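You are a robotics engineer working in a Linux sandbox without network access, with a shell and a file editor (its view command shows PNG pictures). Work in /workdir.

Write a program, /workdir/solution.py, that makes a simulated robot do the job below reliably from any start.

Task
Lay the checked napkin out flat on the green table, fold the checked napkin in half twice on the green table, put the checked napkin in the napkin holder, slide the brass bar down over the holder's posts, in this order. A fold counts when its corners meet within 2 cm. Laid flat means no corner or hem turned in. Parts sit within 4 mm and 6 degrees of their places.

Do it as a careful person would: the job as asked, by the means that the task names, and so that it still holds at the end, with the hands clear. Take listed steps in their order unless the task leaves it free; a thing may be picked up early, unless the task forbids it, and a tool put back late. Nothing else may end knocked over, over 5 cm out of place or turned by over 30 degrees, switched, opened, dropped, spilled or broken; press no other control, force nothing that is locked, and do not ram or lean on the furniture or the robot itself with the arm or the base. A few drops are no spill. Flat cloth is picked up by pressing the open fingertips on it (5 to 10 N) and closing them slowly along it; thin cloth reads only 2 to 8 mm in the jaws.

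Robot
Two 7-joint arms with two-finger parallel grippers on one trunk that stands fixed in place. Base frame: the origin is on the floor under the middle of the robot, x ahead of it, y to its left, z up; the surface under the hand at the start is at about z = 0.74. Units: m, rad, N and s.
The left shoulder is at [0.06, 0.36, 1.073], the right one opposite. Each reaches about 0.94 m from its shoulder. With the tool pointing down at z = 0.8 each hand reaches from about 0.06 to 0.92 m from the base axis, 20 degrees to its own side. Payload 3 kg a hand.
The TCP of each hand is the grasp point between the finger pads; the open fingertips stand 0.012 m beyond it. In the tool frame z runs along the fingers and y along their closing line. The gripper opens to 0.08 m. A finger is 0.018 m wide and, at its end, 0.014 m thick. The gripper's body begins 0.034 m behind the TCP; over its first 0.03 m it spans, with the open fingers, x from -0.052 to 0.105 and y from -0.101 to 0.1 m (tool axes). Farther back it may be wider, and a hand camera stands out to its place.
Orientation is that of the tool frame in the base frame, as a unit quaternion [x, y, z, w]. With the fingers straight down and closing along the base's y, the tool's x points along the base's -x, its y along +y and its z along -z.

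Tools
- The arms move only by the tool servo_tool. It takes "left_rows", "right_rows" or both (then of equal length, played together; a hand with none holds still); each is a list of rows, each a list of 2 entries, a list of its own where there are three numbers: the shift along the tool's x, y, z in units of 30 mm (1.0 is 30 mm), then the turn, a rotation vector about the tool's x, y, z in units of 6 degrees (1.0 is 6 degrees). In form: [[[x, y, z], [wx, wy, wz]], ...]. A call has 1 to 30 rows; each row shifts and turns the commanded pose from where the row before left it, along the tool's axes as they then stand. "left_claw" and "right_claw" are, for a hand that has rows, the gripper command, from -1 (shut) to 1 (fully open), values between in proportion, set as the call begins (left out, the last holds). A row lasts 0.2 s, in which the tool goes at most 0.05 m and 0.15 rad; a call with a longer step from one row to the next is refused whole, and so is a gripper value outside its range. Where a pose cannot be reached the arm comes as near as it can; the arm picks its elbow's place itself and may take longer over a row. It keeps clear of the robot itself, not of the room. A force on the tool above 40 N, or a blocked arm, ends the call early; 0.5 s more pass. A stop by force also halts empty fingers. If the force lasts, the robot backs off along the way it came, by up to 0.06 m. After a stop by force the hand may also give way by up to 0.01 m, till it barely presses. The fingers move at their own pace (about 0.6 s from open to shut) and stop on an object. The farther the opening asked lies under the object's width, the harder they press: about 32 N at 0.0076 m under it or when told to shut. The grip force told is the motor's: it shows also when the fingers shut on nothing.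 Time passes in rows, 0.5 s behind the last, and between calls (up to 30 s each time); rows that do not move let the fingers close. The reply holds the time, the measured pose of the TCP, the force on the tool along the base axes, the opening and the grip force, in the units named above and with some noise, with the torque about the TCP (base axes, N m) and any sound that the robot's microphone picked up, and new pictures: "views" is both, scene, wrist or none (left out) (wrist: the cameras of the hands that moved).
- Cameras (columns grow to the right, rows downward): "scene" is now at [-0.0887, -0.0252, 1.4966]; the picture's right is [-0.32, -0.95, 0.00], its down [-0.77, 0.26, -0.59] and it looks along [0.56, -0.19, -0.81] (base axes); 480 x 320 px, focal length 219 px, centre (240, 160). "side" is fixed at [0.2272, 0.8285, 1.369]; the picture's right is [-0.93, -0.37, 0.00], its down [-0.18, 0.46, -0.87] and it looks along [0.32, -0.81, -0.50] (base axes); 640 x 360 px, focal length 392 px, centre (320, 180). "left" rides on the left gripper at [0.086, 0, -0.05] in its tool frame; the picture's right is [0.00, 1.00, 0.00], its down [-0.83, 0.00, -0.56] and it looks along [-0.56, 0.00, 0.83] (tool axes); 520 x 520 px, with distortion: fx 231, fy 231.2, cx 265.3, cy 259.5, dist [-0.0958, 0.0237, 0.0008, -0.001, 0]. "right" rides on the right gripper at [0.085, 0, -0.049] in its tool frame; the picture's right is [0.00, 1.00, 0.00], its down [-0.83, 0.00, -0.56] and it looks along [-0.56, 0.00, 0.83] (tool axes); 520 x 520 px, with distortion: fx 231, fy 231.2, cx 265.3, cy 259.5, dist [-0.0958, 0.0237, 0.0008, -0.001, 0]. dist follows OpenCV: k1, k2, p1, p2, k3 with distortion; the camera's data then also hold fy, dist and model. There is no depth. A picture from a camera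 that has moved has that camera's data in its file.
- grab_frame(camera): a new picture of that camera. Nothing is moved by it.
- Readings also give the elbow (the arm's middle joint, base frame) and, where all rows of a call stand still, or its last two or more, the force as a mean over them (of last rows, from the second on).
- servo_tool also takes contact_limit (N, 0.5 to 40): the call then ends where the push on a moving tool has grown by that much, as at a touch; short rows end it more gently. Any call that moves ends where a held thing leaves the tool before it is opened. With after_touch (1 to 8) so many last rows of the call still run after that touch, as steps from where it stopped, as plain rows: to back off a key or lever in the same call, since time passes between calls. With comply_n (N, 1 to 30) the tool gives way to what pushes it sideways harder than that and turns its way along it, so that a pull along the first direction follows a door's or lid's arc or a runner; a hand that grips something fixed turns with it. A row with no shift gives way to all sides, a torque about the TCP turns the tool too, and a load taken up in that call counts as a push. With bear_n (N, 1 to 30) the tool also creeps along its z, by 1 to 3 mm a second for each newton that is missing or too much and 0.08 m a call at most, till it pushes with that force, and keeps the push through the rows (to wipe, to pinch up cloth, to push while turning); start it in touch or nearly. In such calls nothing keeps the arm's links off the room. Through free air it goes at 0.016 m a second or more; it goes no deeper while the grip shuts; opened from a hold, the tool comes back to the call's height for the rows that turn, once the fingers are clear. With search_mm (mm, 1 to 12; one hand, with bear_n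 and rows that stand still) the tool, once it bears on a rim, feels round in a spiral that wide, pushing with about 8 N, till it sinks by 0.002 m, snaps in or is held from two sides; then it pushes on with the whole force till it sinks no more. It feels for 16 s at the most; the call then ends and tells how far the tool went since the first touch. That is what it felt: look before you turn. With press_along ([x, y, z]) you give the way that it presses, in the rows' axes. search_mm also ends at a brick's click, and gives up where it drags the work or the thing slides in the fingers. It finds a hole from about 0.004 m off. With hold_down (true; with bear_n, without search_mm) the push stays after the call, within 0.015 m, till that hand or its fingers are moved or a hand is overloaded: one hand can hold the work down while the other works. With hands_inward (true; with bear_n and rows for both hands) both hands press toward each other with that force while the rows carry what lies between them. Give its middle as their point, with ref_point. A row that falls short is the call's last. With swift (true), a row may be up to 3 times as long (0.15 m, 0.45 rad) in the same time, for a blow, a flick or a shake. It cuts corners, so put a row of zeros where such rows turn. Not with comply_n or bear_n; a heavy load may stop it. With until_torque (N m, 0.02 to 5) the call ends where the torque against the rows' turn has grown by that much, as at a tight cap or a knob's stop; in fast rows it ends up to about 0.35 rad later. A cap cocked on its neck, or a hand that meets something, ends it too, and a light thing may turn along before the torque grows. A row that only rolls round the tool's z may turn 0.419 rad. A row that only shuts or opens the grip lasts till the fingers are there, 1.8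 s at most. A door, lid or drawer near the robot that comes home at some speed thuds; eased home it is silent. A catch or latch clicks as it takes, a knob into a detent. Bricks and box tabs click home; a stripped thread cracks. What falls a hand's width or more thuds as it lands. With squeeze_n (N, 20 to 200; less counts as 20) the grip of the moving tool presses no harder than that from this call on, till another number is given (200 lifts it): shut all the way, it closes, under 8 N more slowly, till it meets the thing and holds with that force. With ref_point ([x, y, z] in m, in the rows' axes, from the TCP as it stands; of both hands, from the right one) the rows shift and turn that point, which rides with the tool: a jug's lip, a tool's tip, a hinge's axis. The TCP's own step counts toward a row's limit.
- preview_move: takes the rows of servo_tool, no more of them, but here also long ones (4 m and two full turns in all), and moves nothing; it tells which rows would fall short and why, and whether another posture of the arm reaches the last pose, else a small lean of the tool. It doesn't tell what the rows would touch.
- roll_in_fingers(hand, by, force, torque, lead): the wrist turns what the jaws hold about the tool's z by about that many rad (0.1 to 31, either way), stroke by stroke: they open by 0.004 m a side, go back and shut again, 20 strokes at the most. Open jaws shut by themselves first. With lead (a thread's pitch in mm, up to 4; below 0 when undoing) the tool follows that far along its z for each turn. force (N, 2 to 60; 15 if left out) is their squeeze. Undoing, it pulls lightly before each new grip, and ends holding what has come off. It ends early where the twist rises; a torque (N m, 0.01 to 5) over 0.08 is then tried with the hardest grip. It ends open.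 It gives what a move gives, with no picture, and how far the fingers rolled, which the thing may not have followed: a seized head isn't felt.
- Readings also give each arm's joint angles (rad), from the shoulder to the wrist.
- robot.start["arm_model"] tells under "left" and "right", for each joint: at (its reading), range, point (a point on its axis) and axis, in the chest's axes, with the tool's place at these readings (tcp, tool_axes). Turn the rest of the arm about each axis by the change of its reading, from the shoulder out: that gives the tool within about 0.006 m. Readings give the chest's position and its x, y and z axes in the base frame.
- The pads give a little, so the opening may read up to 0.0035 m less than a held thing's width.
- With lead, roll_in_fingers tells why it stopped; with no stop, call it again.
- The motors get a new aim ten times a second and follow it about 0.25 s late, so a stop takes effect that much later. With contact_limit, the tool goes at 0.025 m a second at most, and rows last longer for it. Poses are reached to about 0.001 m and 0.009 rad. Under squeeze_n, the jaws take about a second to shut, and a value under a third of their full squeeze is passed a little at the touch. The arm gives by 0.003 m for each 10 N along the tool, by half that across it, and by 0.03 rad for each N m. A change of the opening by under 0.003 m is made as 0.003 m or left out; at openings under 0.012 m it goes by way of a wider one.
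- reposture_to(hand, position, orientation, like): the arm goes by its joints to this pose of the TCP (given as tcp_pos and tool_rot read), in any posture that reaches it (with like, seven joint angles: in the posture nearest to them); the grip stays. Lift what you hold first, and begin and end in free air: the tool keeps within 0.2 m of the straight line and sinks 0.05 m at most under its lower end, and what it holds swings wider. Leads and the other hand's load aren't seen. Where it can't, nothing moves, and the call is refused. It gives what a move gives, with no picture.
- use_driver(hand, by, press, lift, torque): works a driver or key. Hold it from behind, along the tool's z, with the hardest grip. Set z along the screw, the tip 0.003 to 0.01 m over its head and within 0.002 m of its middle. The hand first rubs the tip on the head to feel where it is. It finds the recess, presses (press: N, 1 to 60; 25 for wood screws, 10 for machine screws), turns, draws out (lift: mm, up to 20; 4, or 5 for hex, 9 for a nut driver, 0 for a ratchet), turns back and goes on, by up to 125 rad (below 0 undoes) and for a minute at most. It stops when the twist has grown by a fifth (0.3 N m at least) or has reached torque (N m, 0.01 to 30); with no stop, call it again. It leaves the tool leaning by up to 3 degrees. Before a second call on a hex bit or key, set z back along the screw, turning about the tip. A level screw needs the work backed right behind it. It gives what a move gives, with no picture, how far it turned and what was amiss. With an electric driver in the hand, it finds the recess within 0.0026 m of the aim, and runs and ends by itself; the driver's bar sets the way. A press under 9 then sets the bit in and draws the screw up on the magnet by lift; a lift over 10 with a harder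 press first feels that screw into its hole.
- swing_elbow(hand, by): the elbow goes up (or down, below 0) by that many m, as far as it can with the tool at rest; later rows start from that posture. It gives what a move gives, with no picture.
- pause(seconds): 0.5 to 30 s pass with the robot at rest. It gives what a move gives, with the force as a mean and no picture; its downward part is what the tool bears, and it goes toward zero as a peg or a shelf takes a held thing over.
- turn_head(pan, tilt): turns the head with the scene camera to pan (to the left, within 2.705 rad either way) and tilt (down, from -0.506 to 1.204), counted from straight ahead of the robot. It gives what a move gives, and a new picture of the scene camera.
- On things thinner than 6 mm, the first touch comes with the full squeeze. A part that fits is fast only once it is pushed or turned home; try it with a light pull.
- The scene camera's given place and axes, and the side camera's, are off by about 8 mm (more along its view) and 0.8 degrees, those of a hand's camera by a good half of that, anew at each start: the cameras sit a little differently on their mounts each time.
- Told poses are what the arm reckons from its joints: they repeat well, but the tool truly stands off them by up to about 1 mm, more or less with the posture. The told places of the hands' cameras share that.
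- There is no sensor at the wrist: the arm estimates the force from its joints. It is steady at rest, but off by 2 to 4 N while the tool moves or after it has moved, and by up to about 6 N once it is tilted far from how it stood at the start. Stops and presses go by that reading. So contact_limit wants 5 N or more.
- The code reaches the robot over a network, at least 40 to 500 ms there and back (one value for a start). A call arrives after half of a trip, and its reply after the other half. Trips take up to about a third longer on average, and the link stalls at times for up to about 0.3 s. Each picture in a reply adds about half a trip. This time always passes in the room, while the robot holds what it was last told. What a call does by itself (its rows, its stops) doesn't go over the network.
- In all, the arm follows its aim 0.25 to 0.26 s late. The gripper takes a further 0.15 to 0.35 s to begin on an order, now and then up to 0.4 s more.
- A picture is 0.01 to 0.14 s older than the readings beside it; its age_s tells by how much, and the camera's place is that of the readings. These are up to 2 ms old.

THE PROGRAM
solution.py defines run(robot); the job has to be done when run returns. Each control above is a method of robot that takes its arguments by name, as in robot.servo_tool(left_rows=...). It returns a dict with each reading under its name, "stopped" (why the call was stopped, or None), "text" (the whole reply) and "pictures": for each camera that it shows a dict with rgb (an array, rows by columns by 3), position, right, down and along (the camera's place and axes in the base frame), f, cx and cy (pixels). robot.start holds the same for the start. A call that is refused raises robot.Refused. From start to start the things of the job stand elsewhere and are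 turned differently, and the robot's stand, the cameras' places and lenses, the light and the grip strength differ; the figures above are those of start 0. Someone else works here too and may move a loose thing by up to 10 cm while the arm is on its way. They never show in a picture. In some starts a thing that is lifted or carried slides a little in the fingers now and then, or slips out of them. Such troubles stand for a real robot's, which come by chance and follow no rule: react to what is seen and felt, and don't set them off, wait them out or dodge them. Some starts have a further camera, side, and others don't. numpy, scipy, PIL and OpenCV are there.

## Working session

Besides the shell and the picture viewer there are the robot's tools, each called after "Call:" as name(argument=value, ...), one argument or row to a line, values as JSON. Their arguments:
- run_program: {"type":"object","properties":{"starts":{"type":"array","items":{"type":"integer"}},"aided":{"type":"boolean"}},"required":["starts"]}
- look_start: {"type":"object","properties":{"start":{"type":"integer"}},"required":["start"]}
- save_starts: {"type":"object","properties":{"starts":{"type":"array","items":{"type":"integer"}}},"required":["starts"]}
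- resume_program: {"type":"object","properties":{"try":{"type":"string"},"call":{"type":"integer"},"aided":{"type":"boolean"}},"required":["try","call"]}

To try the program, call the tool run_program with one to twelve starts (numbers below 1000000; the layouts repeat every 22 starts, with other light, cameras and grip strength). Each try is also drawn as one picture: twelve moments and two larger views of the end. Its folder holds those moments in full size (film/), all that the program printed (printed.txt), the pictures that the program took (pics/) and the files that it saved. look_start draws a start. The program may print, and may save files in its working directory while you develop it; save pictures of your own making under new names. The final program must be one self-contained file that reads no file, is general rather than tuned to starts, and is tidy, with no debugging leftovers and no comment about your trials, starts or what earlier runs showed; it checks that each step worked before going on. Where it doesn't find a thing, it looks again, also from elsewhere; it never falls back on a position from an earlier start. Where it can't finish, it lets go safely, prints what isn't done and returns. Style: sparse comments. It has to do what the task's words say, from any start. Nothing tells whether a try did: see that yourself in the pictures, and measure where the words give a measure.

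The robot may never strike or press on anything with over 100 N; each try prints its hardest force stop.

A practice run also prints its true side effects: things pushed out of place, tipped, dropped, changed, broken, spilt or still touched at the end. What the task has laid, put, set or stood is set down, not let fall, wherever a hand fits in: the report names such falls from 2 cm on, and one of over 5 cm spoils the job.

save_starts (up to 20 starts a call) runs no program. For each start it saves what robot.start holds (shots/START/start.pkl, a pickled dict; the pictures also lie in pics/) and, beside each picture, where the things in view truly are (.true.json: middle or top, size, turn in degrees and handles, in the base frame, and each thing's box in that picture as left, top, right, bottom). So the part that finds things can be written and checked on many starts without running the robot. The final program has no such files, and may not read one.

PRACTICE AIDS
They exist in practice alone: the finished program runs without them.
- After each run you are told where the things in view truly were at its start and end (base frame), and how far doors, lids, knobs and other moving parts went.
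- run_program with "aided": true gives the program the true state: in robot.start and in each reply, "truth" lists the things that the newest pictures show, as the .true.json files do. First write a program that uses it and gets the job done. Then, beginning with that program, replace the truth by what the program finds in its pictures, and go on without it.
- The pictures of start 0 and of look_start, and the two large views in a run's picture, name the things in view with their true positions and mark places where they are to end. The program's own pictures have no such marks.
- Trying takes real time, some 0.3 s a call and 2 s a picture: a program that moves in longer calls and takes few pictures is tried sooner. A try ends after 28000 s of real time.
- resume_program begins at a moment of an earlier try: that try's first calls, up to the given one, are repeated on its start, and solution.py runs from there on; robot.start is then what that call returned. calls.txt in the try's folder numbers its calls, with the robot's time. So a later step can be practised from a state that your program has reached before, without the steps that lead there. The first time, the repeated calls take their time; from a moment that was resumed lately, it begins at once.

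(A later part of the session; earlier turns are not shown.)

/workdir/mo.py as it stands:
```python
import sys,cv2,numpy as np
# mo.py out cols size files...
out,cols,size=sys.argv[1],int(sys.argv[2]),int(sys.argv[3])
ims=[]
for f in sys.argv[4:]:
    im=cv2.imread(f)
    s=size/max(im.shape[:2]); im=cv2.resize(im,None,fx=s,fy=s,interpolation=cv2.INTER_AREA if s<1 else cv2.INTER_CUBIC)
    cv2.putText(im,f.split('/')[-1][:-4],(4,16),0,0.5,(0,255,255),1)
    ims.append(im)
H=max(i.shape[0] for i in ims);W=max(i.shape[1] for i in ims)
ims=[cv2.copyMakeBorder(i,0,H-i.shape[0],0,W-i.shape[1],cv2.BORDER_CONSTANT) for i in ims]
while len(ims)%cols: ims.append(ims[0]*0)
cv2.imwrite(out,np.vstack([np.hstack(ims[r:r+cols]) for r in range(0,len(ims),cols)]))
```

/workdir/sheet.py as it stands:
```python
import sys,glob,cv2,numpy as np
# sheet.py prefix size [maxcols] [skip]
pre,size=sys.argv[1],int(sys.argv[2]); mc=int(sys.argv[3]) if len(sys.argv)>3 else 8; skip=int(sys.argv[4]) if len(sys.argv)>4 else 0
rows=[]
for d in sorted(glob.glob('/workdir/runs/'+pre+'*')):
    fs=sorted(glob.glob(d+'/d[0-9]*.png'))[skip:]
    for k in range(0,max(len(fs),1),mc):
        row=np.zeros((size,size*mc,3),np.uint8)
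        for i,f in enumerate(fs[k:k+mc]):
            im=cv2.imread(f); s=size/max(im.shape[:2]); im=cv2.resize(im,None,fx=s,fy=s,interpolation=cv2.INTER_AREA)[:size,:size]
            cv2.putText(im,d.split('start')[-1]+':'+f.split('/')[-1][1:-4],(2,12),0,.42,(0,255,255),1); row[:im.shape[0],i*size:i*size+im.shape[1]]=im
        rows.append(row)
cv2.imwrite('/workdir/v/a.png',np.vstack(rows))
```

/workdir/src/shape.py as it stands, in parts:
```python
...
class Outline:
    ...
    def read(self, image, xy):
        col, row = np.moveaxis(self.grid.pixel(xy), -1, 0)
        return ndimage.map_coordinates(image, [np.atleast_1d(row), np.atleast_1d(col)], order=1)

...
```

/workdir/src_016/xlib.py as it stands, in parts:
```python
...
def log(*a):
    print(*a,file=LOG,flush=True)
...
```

Call:
run_program(
  starts=[0,1,2,3,5,7,9,11,14,16,18,20],
  aided=true,
)

```text
start 0: the program ran to its end; ended at 460 s after 247 calls; force stops 0; side effects: none; picture: runs/020_start0/film.png
truly, at the start (base frame, m): checked napkin middle [0.598, -0.769, 0.763], its own corners [[0.69, -0.733, 0.741], [0.639, -0.831, 0.746], [0.643, -0.822, 0.763], [0.462, -0.673, 0.743]], 22% lying open; green table top [0.646, -0.3, 0.74], turned -90.0 degrees; napkin holder top [0.492, -0.02, 0.756], turned -90.0 degrees; brass bar middle [0.327, -0.02, 0.757], turned -90.0 degrees; napkin holder middle [0.492, -0.02, 0.784], turned -90.0 degrees; slim maple board middle [0.455, -0.02, 0.745], turned -90.0 degrees
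truly, at the end (base frame, m): checked napkin middle [0.512, -0.452, 0.744], its own corners [[0.314, -0.337, 0.744], [0.619, -0.292, 0.741], [0.681, -0.603, 0.741], [0.418, -0.617, 0.744]], 81% lying open; green table top [0.646, -0.3, 0.74], turned -90.0 degrees; napkin holder top [0.492, -0.02, 0.756], turned -90.0 degrees; brass bar middle [0.327, -0.02, 0.757], turned -90.0 degrees; napkin holder middle [0.492, -0.02, 0.784], turned -90.0 degrees; slim maple board middle [0.455, -0.02, 0.745], turned -90.0 degrees

start 1: the program ran to its end; ended at 349 s after 157 calls; force stops 0; side effects: none; picture: runs/020_start1/film.png
truly, at the start (base frame, m): checked napkin middle [0.519, -0.756, 0.76], its own corners [[0.61, -0.705, 0.741], [0.564, -0.824, 0.752], [0.56, -0.811, 0.757], [0.453, -0.69, 0.741]], 25% lying open; green table top [0.596, -0.35, 0.74], turned -90.0 degrees; napkin holder top [0.442, -0.07, 0.756], turned -90.0 degrees; brass bar middle [0.277, -0.07, 0.757], turned -90.0 degrees; napkin holder middle [0.442, -0.07, 0.784], turned -90.0 degrees; slim maple board middle [0.405, -0.07, 0.745], turned -90.0 degrees
truly, at the end (base frame, m): checked napkin middle [0.447, -0.561, 0.751], its own corners [[0.318, -0.408, 0.741], [0.46, -0.565, 0.741], [0.57, -0.651, 0.749], [0.425, -0.498, 0.741]], 32% lying open; green table top [0.596, -0.35, 0.74], turned -90.0 degrees; napkin holder top [0.442, -0.07, 0.756], turned -90.0 degrees; brass bar middle [0.277, -0.07, 0.757], turned -90.0 degrees; napkin holder middle [0.442, -0.07, 0.784], turned -90.0 degrees; slim maple board middle [0.405, -0.07, 0.745], turned -90.0 degrees

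start 2: the program ran to its end; ended at 459 s after 228 calls; force stops 0; side effects: none; picture: runs/020_start2/film.png
truly, at the start (base frame, m): checked napkin middle [0.547, -0.731, 0.76], its own corners [[0.65, -0.701, 0.741], [0.567, -0.777, 0.741], [0.573, -0.781, 0.778], [0.492, -0.62, 0.741]], 26% lying open; green table top [0.596, -0.3, 0.74], turned -90.0 degrees; napkin holder top [0.442, -0.02, 0.756], turned -90.0 degrees; brass bar middle [0.277, -0.02, 0.757], turned -90.0 degrees; napkin holder middle [0.442, -0.02, 0.784], turned -90.0 degrees; slim maple board middle [0.405, -0.02, 0.745], turned -90.0 degrees
truly, at the end (base frame, m): checked napkin middle [0.476, -0.429, 0.744], its own corners [[0.529, -0.209, 0.741], [0.334, -0.359, 0.753], [0.397, -0.64, 0.741], [0.671, -0.509, 0.759]], 78% lying open; green table top [0.596, -0.3, 0.74], turned -90.0 degrees; napkin holder top [0.442, -0.02, 0.756], turned -90.0 degrees; brass bar middle [0.277, -0.02, 0.757], turned -90.0 degrees; napkin holder middle [0.442, -0.02, 0.784], turned -90.0 degrees; slim maple board middle [0.405, -0.02, 0.745], turned -90.0 degrees

start 3: the program ran to its end; ended at 465 s after 233 calls; force stops 0; side effects: none; picture: runs/020_start3/film.png
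truly, at the start (base frame, m): checked napkin middle [0.598, -0.76, 0.76], its own corners [[0.698, -0.708, 0.741], [0.639, -0.82, 0.741], [0.624, -0.823, 0.756], [0.471, -0.656, 0.741]], 29% lying open; green table top [0.596, -0.3, 0.74], turned -90.0 degrees; napkin holder top [0.442, -0.02, 0.756], turned -90.0 degrees; brass bar middle [0.277, -0.02, 0.757], turned -90.0 degrees; napkin holder middle [0.442, -0.02, 0.784], turned -90.0 degrees; slim maple board middle [0.405, -0.02, 0.745], turned -90.0 degrees
truly, at the end (base frame, m): checked napkin middle [0.482, -0.453, 0.742], its own corners [[0.281, -0.321, 0.744], [0.596, -0.284, 0.752], [0.67, -0.594, 0.741], [0.435, -0.611, 0.741]], 86% lying open; green table top [0.596, -0.3, 0.74], turned -90.0 degrees; napkin holder top [0.442, -0.02, 0.756], turned -90.0 degrees; brass bar middle [0.277, -0.02, 0.757], turned -90.0 degrees; napkin holder middle [0.442, -0.02, 0.784], turned -90.0 degrees; slim maple board middle [0.405, -0.02, 0.745], turned -90.0 degrees

start 5: the program ran to its end; ended at 412 s after 202 calls; force stops 5, the hardest at 40 N; side effects: none; picture: runs/020_start5/film.png
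truly, at the start (base frame, m): checked napkin middle [0.522, -0.798, 0.762], its own corners [[0.618, -0.765, 0.741], [0.561, -0.866, 0.741], [0.542, -0.876, 0.783], [0.425, -0.684, 0.741]], 27% lying open; green table top [0.596, -0.35, 0.74], turned -90.0 degrees; napkin holder top [0.442, -0.07, 0.756], turned -90.0 degrees; brass bar middle [0.277, -0.07, 0.757], turned -90.0 degrees; napkin holder middle [0.442, -0.07, 0.784], turned -90.0 degrees; slim maple board middle [0.405, -0.07, 0.745], turned -90.0 degrees
truly, at the end (base frame, m): checked napkin middle [0.455, -0.492, 0.747], its own corners [[0.415, -0.413, 0.742], [0.388, -0.311, 0.766], [0.346, -0.455, 0.743], [0.518, -0.63, 0.741]], 53% lying open; green table top [0.596, -0.35, 0.74], turned -90.0 degrees; napkin holder top [0.442, -0.07, 0.756], turned -90.0 degrees; brass bar middle [0.277, -0.07, 0.757], turned -90.0 degrees; napkin holder middle [0.442, -0.07, 0.784], turned -90.0 degrees; slim maple board middle [0.405, -0.07, 0.745], turned -90.0 degrees

start 7: the program ran to its end; ended at 484 s after 254 calls; force stops 0; side effects: none; picture: runs/020_start7/film.png
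truly, at the start (base frame, m): checked napkin middle [0.591, -0.734, 0.761], its own corners [[0.691, -0.693, 0.741], [0.62, -0.771, 0.74], [0.615, -0.762, 0.786], [0.457, -0.628, 0.741]], 29% lying open; green table top [0.596, -0.3, 0.74], turned -90.0 degrees; napkin holder top [0.442, -0.02, 0.756], turned -90.0 degrees; brass bar middle [0.267, 0.074, 0.757], turned -103.0 degrees; napkin holder middle [0.442, -0.02, 0.784], turned -90.0 degrees; slim maple board middle [0.405, -0.02, 0.745], turned -90.0 degrees
truly, at the end (base frame, m): checked napkin middle [0.419, -0.471, 0.744], its own corners [[0.583, -0.6, 0.741], [0.496, -0.284, 0.741], [0.317, -0.323, 0.741], [0.424, -0.631, 0.741]], 60% lying open; green table top [0.596, -0.3, 0.74], turned -90.0 degrees; napkin holder top [0.442, -0.02, 0.756], turned -90.0 degrees; brass bar middle [0.267, 0.074, 0.757], turned -103.0 degrees; napkin holder middle [0.442, -0.02, 0.784], turned -90.0 degrees; slim maple board middle [0.405, -0.02, 0.745], turned -90.0 degrees

start 9: the program ran to its end; ended at 375 s after 172 calls; force stops 0; side effects: none; picture: runs/020_start9/film.png
truly, at the start (base frame, m): checked napkin middle [0.631, -0.789, 0.763], its own corners [[0.723, -0.776, 0.747], [0.648, -0.866, 0.741], [0.667, -0.858, 0.761], [0.587, -0.676, 0.741]], 21% lying open; green table top [0.596, -0.35, 0.74], turned -90.0 degrees; napkin holder top [0.442, -0.07, 0.756], turned -90.0 degrees; brass bar middle [0.277, -0.07, 0.757], turned -90.0 degrees; napkin holder middle [0.442, -0.07, 0.784], turned -90.0 degrees; slim maple board middle [0.405, -0.07, 0.745], turned -90.0 degrees
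truly, at the end (base frame, m): checked napkin middle [0.473, -0.509, 0.75], its own corners [[0.448, -0.48, 0.741], [0.515, -0.6, 0.745], [0.327, -0.518, 0.75], [0.381, -0.324, 0.742]], 46% lying open; green table top [0.596, -0.35, 0.74], turned -90.0 degrees; napkin holder top [0.442, -0.07, 0.756], turned -90.0 degrees; brass bar middle [0.277, -0.07, 0.757], turned -90.0 degrees; napkin holder middle [0.442, -0.07, 0.784], turned -90.0 degrees; slim maple board middle [0.405, -0.07, 0.745], turned -90.0 degrees

start 11: the program ran to its end; ended at 368 s after 166 calls; force stops 0; side effects: none; picture: runs/020_start11/film.png
truly, at the start (base frame, m): checked napkin middle [0.56, -0.775, 0.759], its own corners [[0.645, -0.724, 0.741], [0.623, -0.835, 0.761], [0.604, -0.877, 0.741], [0.488, -0.697, 0.741]], 27% lying open; green table top [0.596, -0.35, 0.74], turned -90.0 degrees; napkin holder top [0.442, -0.07, 0.756], turned -90.0 degrees; brass bar middle [0.277, -0.07, 0.757], turned -90.0 degrees; napkin holder middle [0.442, -0.07, 0.784], turned -90.0 degrees; slim maple board middle [0.405, -0.07, 0.745], turned -90.0 degrees
truly, at the end (base frame, m): checked napkin middle [0.453, -0.525, 0.75], its own corners [[0.417, -0.502, 0.741], [0.545, -0.639, 0.75], [0.389, -0.499, 0.741], [0.444, -0.326, 0.746]], 41% lying open; green table top [0.596, -0.35, 0.74], turned -90.0 degrees; napkin holder top [0.442, -0.07, 0.756], turned -90.0 degrees; brass bar middle [0.277, -0.07, 0.757], turned -90.0 degrees; napkin holder middle [0.442, -0.07, 0.784], turned -90.0 degrees; slim maple board middle [0.405, -0.07, 0.745], turned -90.0 degrees

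start 14: the program ran to its end; ended at 488 s after 224 calls; force stops 0; side effects: none; picture: runs/020_start14/film.png
truly, at the start (base frame, m): checked napkin middle [0.552, -0.694, 0.764], its own corners [[0.648, -0.698, 0.741], [0.555, -0.765, 0.742], [0.533, -0.778, 0.76], [0.522, -0.577, 0.741]], 29% lying open; green table top [0.646, -0.3, 0.74], turned -90.0 degrees; napkin holder top [0.492, -0.02, 0.756], turned -90.0 degrees; brass bar middle [0.322, 0.056, 0.757], turned -104.0 degrees; napkin holder middle [0.492, -0.02, 0.784], turned -90.0 degrees; slim maple board middle [0.455, -0.02, 0.745], turned -90.0 degrees
truly, at the end (base frame, m): checked napkin middle [0.46, -0.452, 0.744], its own corners [[0.493, -0.626, 0.741], [0.407, -0.307, 0.753], [0.526, -0.253, 0.741], [0.629, -0.563, 0.741]], 67% lying open; green table top [0.646, -0.3, 0.74], turned -90.0 degrees; napkin holder top [0.492, -0.02, 0.756], turned -90.0 degrees; brass bar middle [0.322, 0.056, 0.757], turned -104.0 degrees; napkin holder middle [0.492, -0.02, 0.784], turned -90.0 degrees; slim maple board middle [0.455, -0.02, 0.745], turned -90.0 degrees

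start 16: the program ran to its end; ended at 451 s after 252 calls; force stops 6, the hardest at 50 N; side effects: none; picture: runs/020_start16/film.png
truly, at the start (base frame, m): checked napkin middle [0.564, -0.756, 0.763], its own corners [[0.65, -0.679, 0.748], [0.62, -0.808, 0.742], [0.639, -0.786, 0.76], [0.477, -0.66, 0.741]], 22% lying open; green table top [0.596, -0.35, 0.74], turned -90.0 degrees; napkin holder top [0.442, -0.07, 0.756], turned -90.0 degrees; brass bar middle [0.276, 0.016, 0.757], turned -98.0 degrees; napkin holder middle [0.442, -0.07, 0.784], turned -90.0 degrees; slim maple board middle [0.405, -0.07, 0.745], turned -90.0 degrees
truly, at the end (base frame, m): checked napkin middle [0.518, -0.425, 0.745], its own corners [[0.651, -0.569, 0.741], [0.418, -0.609, 0.751], [0.332, -0.307, 0.741], [0.574, -0.27, 0.741]], 73% lying open; green table top [0.596, -0.35, 0.74], turned -90.0 degrees; napkin holder top [0.442, -0.07, 0.756], turned -90.0 degrees; brass bar middle [0.276, 0.016, 0.757], turned -98.0 degrees; napkin holder middle [0.442, -0.07, 0.784], turned -90.0 degrees; slim maple board middle [0.405, -0.07, 0.745], turned -90.0 degrees

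start 18: the program ran to its end; ended at 446 s after 228 calls; force stops 1, the hardest at 40 N; side effects: none; picture: runs/020_start18/film.png
truly, at the start (base frame, m): checked napkin middle [0.545, -0.715, 0.764], its own corners [[0.604, -0.633, 0.741], [0.605, -0.749, 0.742], [0.565, -0.757, 0.748], [0.413, -0.642, 0.741]], 27% lying open; green table top [0.596, -0.3, 0.74], turned -90.0 degrees; napkin holder top [0.442, -0.02, 0.756], turned -90.0 degrees; brass bar middle [0.277, -0.02, 0.757], turned -90.0 degrees; napkin holder middle [0.442, -0.02, 0.784], turned -90.0 degrees; slim maple board middle [0.405, -0.02, 0.745], turned -90.0 degrees
truly, at the end (base frame, m): checked napkin middle [0.511, -0.423, 0.743], its own corners [[0.667, -0.553, 0.741], [0.548, -0.25, 0.741], [0.333, -0.3, 0.741], [0.413, -0.611, 0.741]], 79% lying open; green table top [0.596, -0.3, 0.74], turned -90.0 degrees; napkin holder top [0.442, -0.02, 0.756], turned -90.0 degrees; brass bar middle [0.277, -0.02, 0.757], turned -90.0 degrees; napkin holder middle [0.442, -0.02, 0.784], turned -90.0 degrees; slim maple board middle [0.405, -0.02, 0.745], turned -90.0 degrees

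start 20: the program ran to its end; ended at 509 s after 214 calls; force stops 0; side effects: none; picture: runs/020_start20/film.png
truly, at the start (base frame, m): checked napkin middle [0.613, -0.717, 0.764], its own corners [[0.687, -0.67, 0.741], [0.647, -0.777, 0.741], [0.598, -0.821, 0.782], [0.528, -0.636, 0.741]], 23% lying open; green table top [0.646, -0.3, 0.74], turned -90.0 degrees; napkin holder top [0.492, -0.02, 0.756], turned -90.0 degrees; brass bar middle [0.327, -0.02, 0.757], turned -90.0 degrees; napkin holder middle [0.492, -0.02, 0.784], turned -90.0 degrees; slim maple board middle [0.455, -0.02, 0.745], turned -90.0 degrees
truly, at the end (base frame, m): checked napkin middle [0.559, -0.42, 0.744], its own corners [[0.551, -0.243, 0.741], [0.695, -0.538, 0.741], [0.483, -0.628, 0.747], [0.41, -0.328, 0.749]], 74% lying open; green table top [0.646, -0.3, 0.74], turned -90.0 degrees; napkin holder top [0.492, -0.02, 0.756], turned -90.0 degrees; brass bar middle [0.327, -0.02, 0.757], turned -90.0 degrees; napkin holder middle [0.492, -0.02, 0.784], turned -90.0 degrees; slim maple board middle [0.455, -0.02, 0.745], turned -90.0 degrees
```

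```bash
cd /workdir; cat > seq.py <<'EOF'
import sys,glob,re,os
for d in sorted(glob.glob('/workdir/runs/'+sys.argv[1]+'*'),key=lambda d:int(d.split('start')[-1])):
    L=open(d+'/log.txt').read(); op=re.findall(r'K call (\d+) real (\d+) .*\]\] ([\d.]+) top',L)
    acts=[re.sub(r'[-\d.]+$','',os.path.basename(f)[4:-4]) for f in sorted(glob.glob(d+'/d[0-9]*.png'))]
    print(d.split('/')[-1][9:].ljust(3),' '.join('%s>%s'%(o[2][1:] if float(o[2])<1 else '1.',a[:5]) for o,a in zip(op,acts+['']*9)),'|real',op[-1][1],'prev',L.count('PREVIEW'),'!!',len(re.findall('!!(?!.*by as much)',L)),'TB' if 'Traceback' in open(d+'/printed.txt').read() else '')
EOF
python3 seq.py 020; python3 sheet.py 020 150 13
```

```text
0   .22>trail .32>trail .42>far .6>near .75>far .82>neat .88>stret .9>neat .85>stret .92>far .8>neat .81>end |real 966 prev 0 !! 0 
1   .25>trail .3>trail .36>trail .44>trail .37>trail .41>trail .43>trail .33>trail .36>far .47>trail .41>trail .32>end |real 956 prev 0 !! 0 
2   .26>trail .38>near .54>far .54>fetch .54>far .77>neat .81>stret .98>neat .74>near .64>far .78>neat .78>end |real 918 prev 2 !! 0 
3   .29>trail .37>near .38>far .57>near .85>near .67>far .77>neat .66>fetch .63>far .74>neat .86>stret .86>end |real 978 prev 0 !! 0 
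5   .27>trail .39>trail .38>trail .43>fetch .51>near .65>far .68>near .67>near .64>near .56>near .48>trail .53>end |real 971 prev 0 !! 7 
7   .29>trail .33>near .55>far .71>near .75>far .75>neat .78>stret .7>far .8>neat .76>far .78>neat .6>end |real 976 prev 0 !! 0 
9   .21>trail .3>trail .25>trail .39>trail .34>trail .36>trail .56>trail .53>trail .53>trail .42>far .47>trail .46>end |real 982 prev 0 !! 0 
11  .27>trail .29>trail .39>near .46>far .46>trail .34>far .34>far .34>trail .37>far .51>trail .41>trail .41>end |real 763 prev 6 !! 0 
14  .29>trail .31>trail .43>near .39>far .31>trail .34>near .39>far .66>near .7>far .75>neat .63>near .67>end |real 1104 prev 0 !! 0 
16  .22>trail .34>trail .51>far .56>fetch .66>neat .89>stret .89>neat .77>far .7>neat .77>near .77>far .73>end |real 981 prev 2 !! 7 
18  .27>trail .36>near .47>fetch .49>far .71>neat .78>stret .78>neat .81>stret .79>neat .74>stret .74>far .79>end |real 813 prev 2 !! 1 
20  .23>trail .52>trail .38>fetch .44>near .67>far .79>neat .79>stret .98>near .84>near .77>near .65>far .74>end |real 965 prev 0 !! 0 
```

View /workdir/v/a.png

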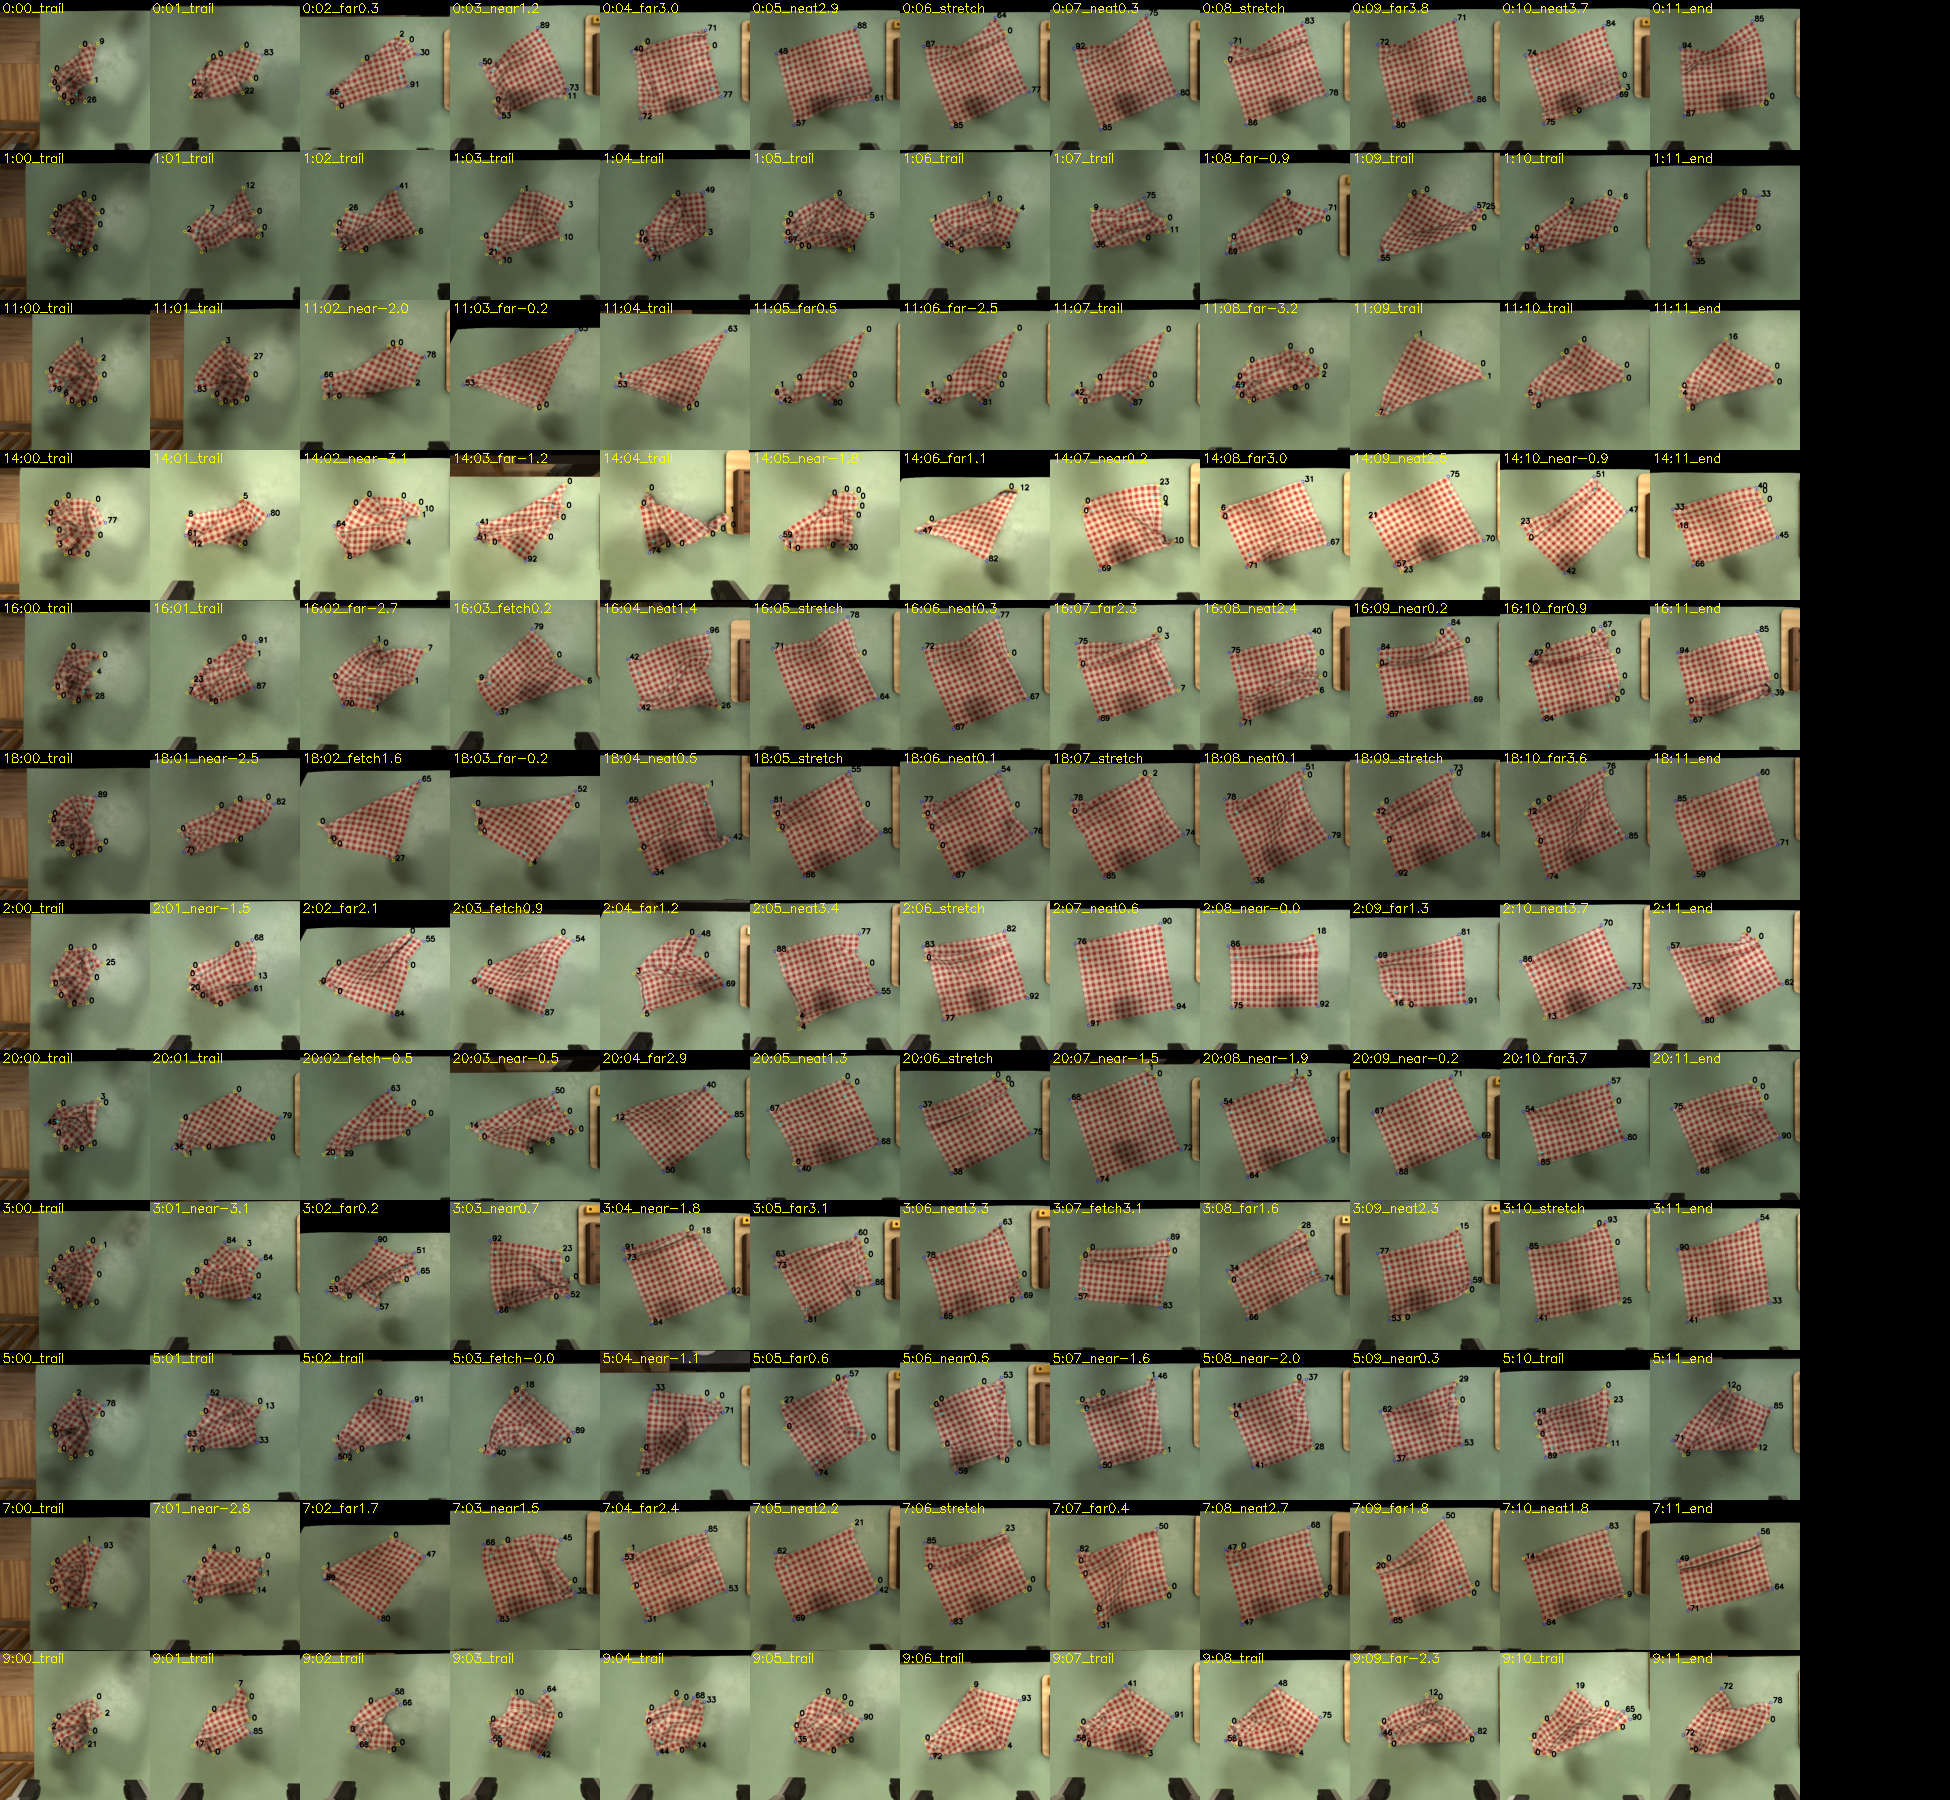

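```bash
cd /workdir; for s in 2 20 0 16; do echo == $s; grep -E "K call|flat\?|stretch|SURVEY" runs/020_start$s/log.txt | awk '/K call/{k=$0} /SURVEY/{s=$0} /flat/{if (k ~ /\] 0\.(8[5-9]|9)/) {print k; print s,$0}} /stretch/{print}' | cut -c1-170; done; grep -h -E "PREVIEW|!!" runs/020*/log.txt | grep -v "by as much" | cut -c1-210; grep -E "^pair|SURVEY" runs/020_start1/log.txt | cut -c1-190 | head -40
```

```text
== 2
   stretch [array([ 0.38 , -0.339]), array([ 0.677, -0.544])] [True, True]
   stretch [array([ 0.608, -0.261]), array([ 0.435, -0.613])] [False, True]
     K call 116 real 444 [[0.66, -0.244, 0.741], [0.333, -0.303, 0.741], [0.431, -0.624, 0.741], [0.727, -0.574, 0.745]] 0.98 top 0.755 
SURVEY 7 area 0.997 flat? [0.346 0.33 ] [0.003 0.019 0.003 0.012] 0.953
== 20
   stretch [array([ 0.309, -0.347]), array([ 0.642, -0.499])] [True, True]
   stretch [array([ 0.513, -0.239]), array([ 0.422, -0.606])] [False, True]
     K call 131 real 600 [[0.569, -0.21, 0.744], [0.682, -0.518, 0.752], [0.377, -0.625, 0.741], [0.287, -0.334, 0.753]] 0.98 top 0.753 
SURVEY 7 area 1.020 flat? [0.347 0.334] [0.018 0.014 0.005 0.011] 0.959
== 0
     K call 124 real 541 [[0.294, -0.343, 0.755], [0.572, -0.216, 0.755], [0.716, -0.513, 0.741], [0.402, -0.613, 0.757]] 0.88 top 0.773 
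SURVEY 6 area 0.882 flat? [0.329 0.328] [0.013 0.02  0.005 0.019] 0.890
   stretch [array([ 0.319, -0.342]), array([ 0.688, -0.501])] [True, True]
   stretch [array([ 0.572, -0.252]), array([ 0.425, -0.594])] [False, True]
     K call 137 real 590 [[0.279, -0.335, 0.744], [0.585, -0.219, 0.755], [0.724, -0.514, 0.741], [0.41, -0.613, 0.757]] 0.9 top 0.767 
SURVEY 7 area 0.893 flat? [0.34  0.325] [0.002 0.032 0.003 0.016] 0.880
     K call 172 real 744 [[0.308, -0.329, 0.743], [0.584, -0.24, 0.754], [0.703, -0.55, 0.741], [0.388, -0.606, 0.746]] 0.85 top 0.765 
SURVEY 8 area 0.845 flat? [0.328 0.311] [0.009 0.037 0.004 0.016] 0.901
   stretch [array([ 0.334, -0.345]), array([ 0.679, -0.536])] [True, True]
   stretch [array([ 0.58 , -0.275]), array([ 0.426, -0.593])] [False, True]
     K call 183 real 776 [[0.295, -0.32, 0.745], [0.609, -0.245, 0.753], [0.711, -0.555, 0.741], [0.391, -0.618, 0.747]] 0.92 top 0.756 
SURVEY 9 area 0.909 flat? [0.341 0.323] [0.002 0.031 0.004 0.02 ] 0.899
== 16
     K call 107 real 392 [[0.698, -0.558, 0.741], [0.392, -0.678, 0.741], [0.271, -0.392, 0.741], [0.586, -0.296, 0.742]] 0.89 top 0.766 
SURVEY 5 area 0.910 flat? [0.32  0.336] [0.003 0.013 0.008 0.016] 0.923
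   stretch [array([ 0.295, -0.399]), array([ 0.679, -0.547])] [True, True]
   stretch [array([ 0.567, -0.303]), array([ 0.411, -0.654])] [False, True]
     K call 112 real 407 [[0.698, -0.558, 0.741], [0.392, -0.678, 0.741], [0.271, -0.392, 0.741], [0.586, -0.296, 0.742]] 0.89 top 0.766 
SURVEY 6 area 0.911 flat? [0.32  0.336] [0.003 0.012 0.008 0.016] 0.923
   PREVIEW left hand would fall short: row 6, 7, 8 (row 6: the arm would meet the other arm; short by 0.021 m and 0.052 rad; no clear posture reaches the last pose from here; it does with the tool turned by [-0
   PREVIEW left hand would fall short: row 5, 6 (row 5: the arm would meet the other arm; short by 0.102 m and 0.279 rad; no clear posture reaches the last pose from here; it does with the tool turned by [-0.43
   PREVIEW left hand would fall short: row 7, 8 (row 7: the arm would meet the other arm; short by 0.055 m and 0.157 rad; no clear posture reaches the last pose from here; it does with the tool turned by [-0.22
   PREVIEW left hand would fall short: row 4, 5 (row 4: the arm would meet the other arm; short by 0.063 m and 0.192 rad; no clear posture reaches the last pose from here; it does with the tool turned by [-0.22
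   PREVIEW left hand would fall short: row 7, 8 (row 7: the arm would meet the other arm; short by 0.055 m and 0.157 rad; no clear posture reaches the last pose from here; it does with the tool turned by [-0.22
   PREVIEW left hand would fall short: row 4, 5 (row 4: the arm would meet the other arm; short by 0.062 m and 0.175 rad; no clear posture reaches the last pose from here; it does with the tool turned by [-0.22
   !! 53 servo_tool 120.2 stopped in row 2 (right hand): the force on the tool passed its limit at 40 N (the readings are from after the stop); the commanded pose is now the measured one
   !! 56 servo_tool 122.7 stopped in row 2 (right hand): the force on the tool passed its limit at 40 N (the readings are from after the stop); the commanded pose is now the measured one
   !! 58 servo_tool 124.4 stopped in row 1 (right hand): the force on the tool passed its limit at 40 N (the readings are from after the stop); the commanded pose is now the measured one
   !! 60 servo_tool 126.0 stopped in row 1 (right hand): the force on the tool passed its limit at 40 N (the readings are from after the stop); the commanded pose is now the measured one
   !! 61 servo_tool 128.5 stopped in row 1 (right hand): the force on the tool passed its limit at 40 N (the readings are from after the stop); the commanded pose is now the measured one
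   !! 67 servo_tool 141.6 right hand out of reach, approached as far as the arm can: row 2 (row 2: joint 4 at its end (1 is at the shoulder); short by 0.03 m and 0.0 rad)
   !! 68 reposture_to 144.1 stopped (right hand): the force on the tool passed its limit at 50 N (the readings are from after the stop); the commanded pose is now the measured one
   PREVIEW left hand would fall short: row 7 (row 7: the arm would meet the other arm; short by 0.03 m and 0.087 rad; another posture of the arm reaches the last pose)
   PREVIEW left hand would fall short: row 5, 6 (row 5: the arm would meet the other arm; short by 0.078 m and 0.244 rad; no clear posture reaches the last pose from here; it does with the tool turned by [-0.24
   !! 60 servo_tool 137.7 stopped in row 1 (left hand): the force on the tool passed its limit at 40 N (the readings are from after the stop); the commanded pose is now the measured one
   PREVIEW left hand would fall short: row 7 (row 7: the arm would meet the other arm; short by 0.029 m and 0.087 rad; another posture of the arm reaches the last pose)
   PREVIEW left hand would fall short: row 5 (row 5: the arm would meet the other arm; short by 0.029 m and 0.087 rad; no clear posture reaches the last pose from here; it does with the tool turned by [-0.244, 
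   PREVIEW left hand would fall short: row 7 (row 7: the arm would meet the other arm; short by 0.03 m and 0.087 rad; another posture of the arm reaches the last pose)
   PREVIEW left hand would fall short: row 5 (row 5: the arm would meet the other arm; short by 0.04 m and 0.122 rad; no clear posture reaches the last pose from here; it does with the tool turned by [-0.227, 0
   !! 57 servo_tool 119.8 right hand out of reach, approached as far as the arm can: row 4 (row 4: joint 4 at its end (1 is at the shoulder); short by 0.013 m and 0.0 rad)
   !! 58 servo_tool 121.1 right hand out of reach, approached as far as the arm can: row 1 (row 1: joint 4 at its end (1 is at the shoulder); short by 0.038 m and 0.0 rad)
   !! 66 servo_tool 134.8 stopped in row 2 (right hand): the force on the tool passed its limit at 40 N (the readings are from after the stop); the commanded pose is now the measured one
   !! 68 servo_tool 137.1 stopped in row 2 (right hand): the force on the tool passed its limit at 40 N (the readings are from after the stop); the commanded pose is now the measured one
   !! 70 servo_tool 139.4 stopped in row 2 (right hand): the force on the tool passed its limit at 40 N (the readings are from after the stop); the commanded pose is now the measured one
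   !! 72 servo_tool 140.9 stopped in row 1 (right hand): the force on the tool passed its limit at 40 N (the readings are from after the stop); the commanded pose is now the measured one
   !! 74 servo_tool 147.1 stopped in row 1 (right hand): the force on the tool passed its limit at 40 N (the readings are from after the stop); the commanded pose is now the measured one
SURVEY 0 area 0.270
pair {'odds': -4.525709750955913, 'neat': False, 'ends': (array([ 0.586, -0.743]), array([ 0.43 , -0.776])), 'body': 1.0, 'ready': False} [False, False]
pair {'odds': -4.672913941988517, 'neat': False, 'ends': (array([ 0.43 , -0.748]), array([ 0.59 , -0.776])), 'body': -1.0, 'ready': False} [False, False]
pair {'odds': -5.1652923584095936, 'neat': False, 'ends': (array([ 0.46 , -0.698]), array([ 0.555, -0.816])), 'body': 1.0, 'ready': False} [False, True]
pair {'odds': -5.334756256292328, 'neat': False, 'ends': (array([ 0.556, -0.691]), array([ 0.46 , -0.804])), 'body': -1.0, 'ready': False} [False, True]
pair {'odds': -5.50087792859191, 'neat': False, 'ends': (array([ 0.58 , -0.718]), array([ 0.452, -0.789])), 'body': -1.0, 'ready': False} [False, False]
SURVEY 1 area 0.324
pair {'odds': -2.077126853874331, 'neat': False, 'ends': (array([ 0.384, -0.488]), array([ 0.522, -0.672])), 'body': 1.0, 'ready': False} [False, True]
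pair {'odds': -2.8533137599731235, 'neat': False, 'ends': (array([ 0.514, -0.484]), array([ 0.371, -0.525])), 'body': 1.0, 'ready': False} [False, False]
pair {'odds': -3.0644092900238915, 'neat': False, 'ends': (array([ 0.493, -0.472]), array([ 0.538, -0.639])), 'body': -1.0, 'ready': False} [False, True]
pair {'odds': -3.229166964585656, 'neat': False, 'ends': (array([ 0.484, -0.459]), array([ 0.466, -0.688])), 'body': -1.0, 'ready': False} [False, True]
pair {'odds': -3.313767113555751, 'neat': False, 'ends': (array([ 0.468, -0.465]), array([ 0.537, -0.644])), 'body': -1.0, 'ready': False} [False, True]
SURVEY 2 area 0.386
pair {'odds': -1.9094749546230891, 'neat': False, 'ends': (array([ 0.398, -0.464]), array([ 0.461, -0.611])), 'body': 1.0, 'ready': False} [False, True]
pair {'odds': -2.2359445843020507, 'neat': False, 'ends': (array([ 0.398, -0.454]), array([ 0.544, -0.659])), 'body': 1.0, 'ready': False} [False, True]
pair {'odds': -2.462594918364618, 'neat': False, 'ends': (array([ 0.398, -0.458]), array([ 0.514, -0.651])), 'body': 1.0, 'ready': False} [False, True]
pair {'odds': -2.7546975452222835, 'neat': False, 'ends': (array([ 0.49 , -0.416]), array([ 0.541, -0.658])), 'body': -1.0, 'ready': False} [False, True]
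pair {'odds': -3.8126271779797243, 'neat': False, 'ends': (array([ 0.396, -0.445]), array([ 0.594, -0.627])), 'body': 1.0, 'ready': False} [False, True]
SURVEY 3 area 0.470
pair {'odds': -1.782244474312236, 'neat': False, 'ends': (array([ 0.473, -0.407]), array([ 0.544, -0.595])), 'body': -1.0, 'ready': False} [False, True]
pair {'odds': -2.0230546353163374, 'neat': False, 'ends': (array([ 0.467, -0.402]), array([ 0.514, -0.64 ])), 'body': -1.0, 'ready': False} [False, True]
pair {'odds': -3.703485999499991, 'neat': False, 'ends': (array([ 0.363, -0.397]), array([ 0.544, -0.611])), 'body': -1.0, 'ready': True} [True, True]
pair {'odds': -2.825649896197005, 'neat': False, 'ends': (array([ 0.508, -0.417]), array([ 0.36 , -0.536])), 'body': 1.0, 'ready': False} [False, False]
pair {'odds': -3.6784671141634155, 'neat': False, 'ends': (array([ 0.461, -0.394]), array([ 0.457, -0.65 ])), 'body': -1.0, 'ready': False} [False, True]
SURVEY 4 area 0.395
pair {'odds': -1.7774483832284553, 'neat': False, 'ends': (array([ 0.37, -0.43]), array([ 0.533, -0.647])), 'body': 1.0, 'ready': False} [False, True]
pair {'odds': -1.8582709820343755, 'neat': False, 'ends': (array([ 0.458, -0.464]), array([ 0.537, -0.632])), 'body': -1.0, 'ready': False} [False, True]
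pair {'odds': -1.9011670686965911, 'neat': False, 'ends': (array([ 0.371, -0.433]), array([ 0.508, -0.644])), 'body': 1.0, 'ready': False} [False, True]
pair {'odds': -2.7188392911284653, 'neat': False, 'ends': (array([ 0.375, -0.518]), array([ 0.575, -0.592])), 'body': 1.0, 'ready': False} [False, True]
pair {'odds': -3.268567621352467, 'neat': False, 'ends': (array([ 0.448, -0.453]), array([ 0.473, -0.671])), 'body': -1.0, 'ready': False} [False, True]
SURVEY 5 area 0.434
pair {'odds': -3.3269522185152645, 'neat': False, 'ends': (array([ 0.543, -0.466]), array([ 0.518, -0.659])), 'body': -1.0, 'ready': False} [False, True]
pair {'odds': -3.4619497344438868, 'neat': False, 'ends': (array([ 0.424, -0.492]), array([ 0.568, -0.643])), 'body': 1.0, 'ready': False} [False, True]
pair {'odds': -4.084892621339117, 'neat': False, 'ends': (array([ 0.573, -0.492]), array([ 0.412, -0.534])), 'body': 1.0, 'ready': False} [False, False]
pair {'odds': -4.140929365005672, 'neat': False, 'ends': (array([ 0.503, -0.402]), array([ 0.499, -0.663])), 'body': 1.0, 'ready': False} [False, True]
pair {'odds': -4.30892732559733, 'neat': False, 'ends': (array([ 0.437, -0.417]), array([ 0.533, -0.614])), 'body': -1.0, 'ready': False} [False, True]
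SURVEY 6 area 0.457
pair {'odds': -3.3240934236876014, 'neat': False, 'ends': (array([ 0.465, -0.393]), array([ 0.497, -0.676])), 'body': 1.0, 'ready': False} [False, True]
pair {'odds': -3.534571856475666, 'neat': False, 'ends': (array([ 0.417, -0.506]), array([ 0.487, -0.666])), 'body': 1.0, 'ready': False} [False, True]
pair {'odds': -3.921849906142752, 'neat': False, 'ends': (array([ 0.415, -0.485]), array([ 0.567, -0.614])), 'body': 1.0, 'ready': False} [False, True]
```

```bash
cd /workdir; f=""; for x in 0:5 0:10 2:5 7:5 7:10 3:6; do s=${x%:*}; k=${x#*:}; for h in l r; do for t in t2 t4 down free; do f="$f $(ls runs/020_start$s/s*_${k}${h}_$t.png | head -1)"; done; done; done; python3 mo.py v/b.png 8 230 $f
```

```text
(no output)
```

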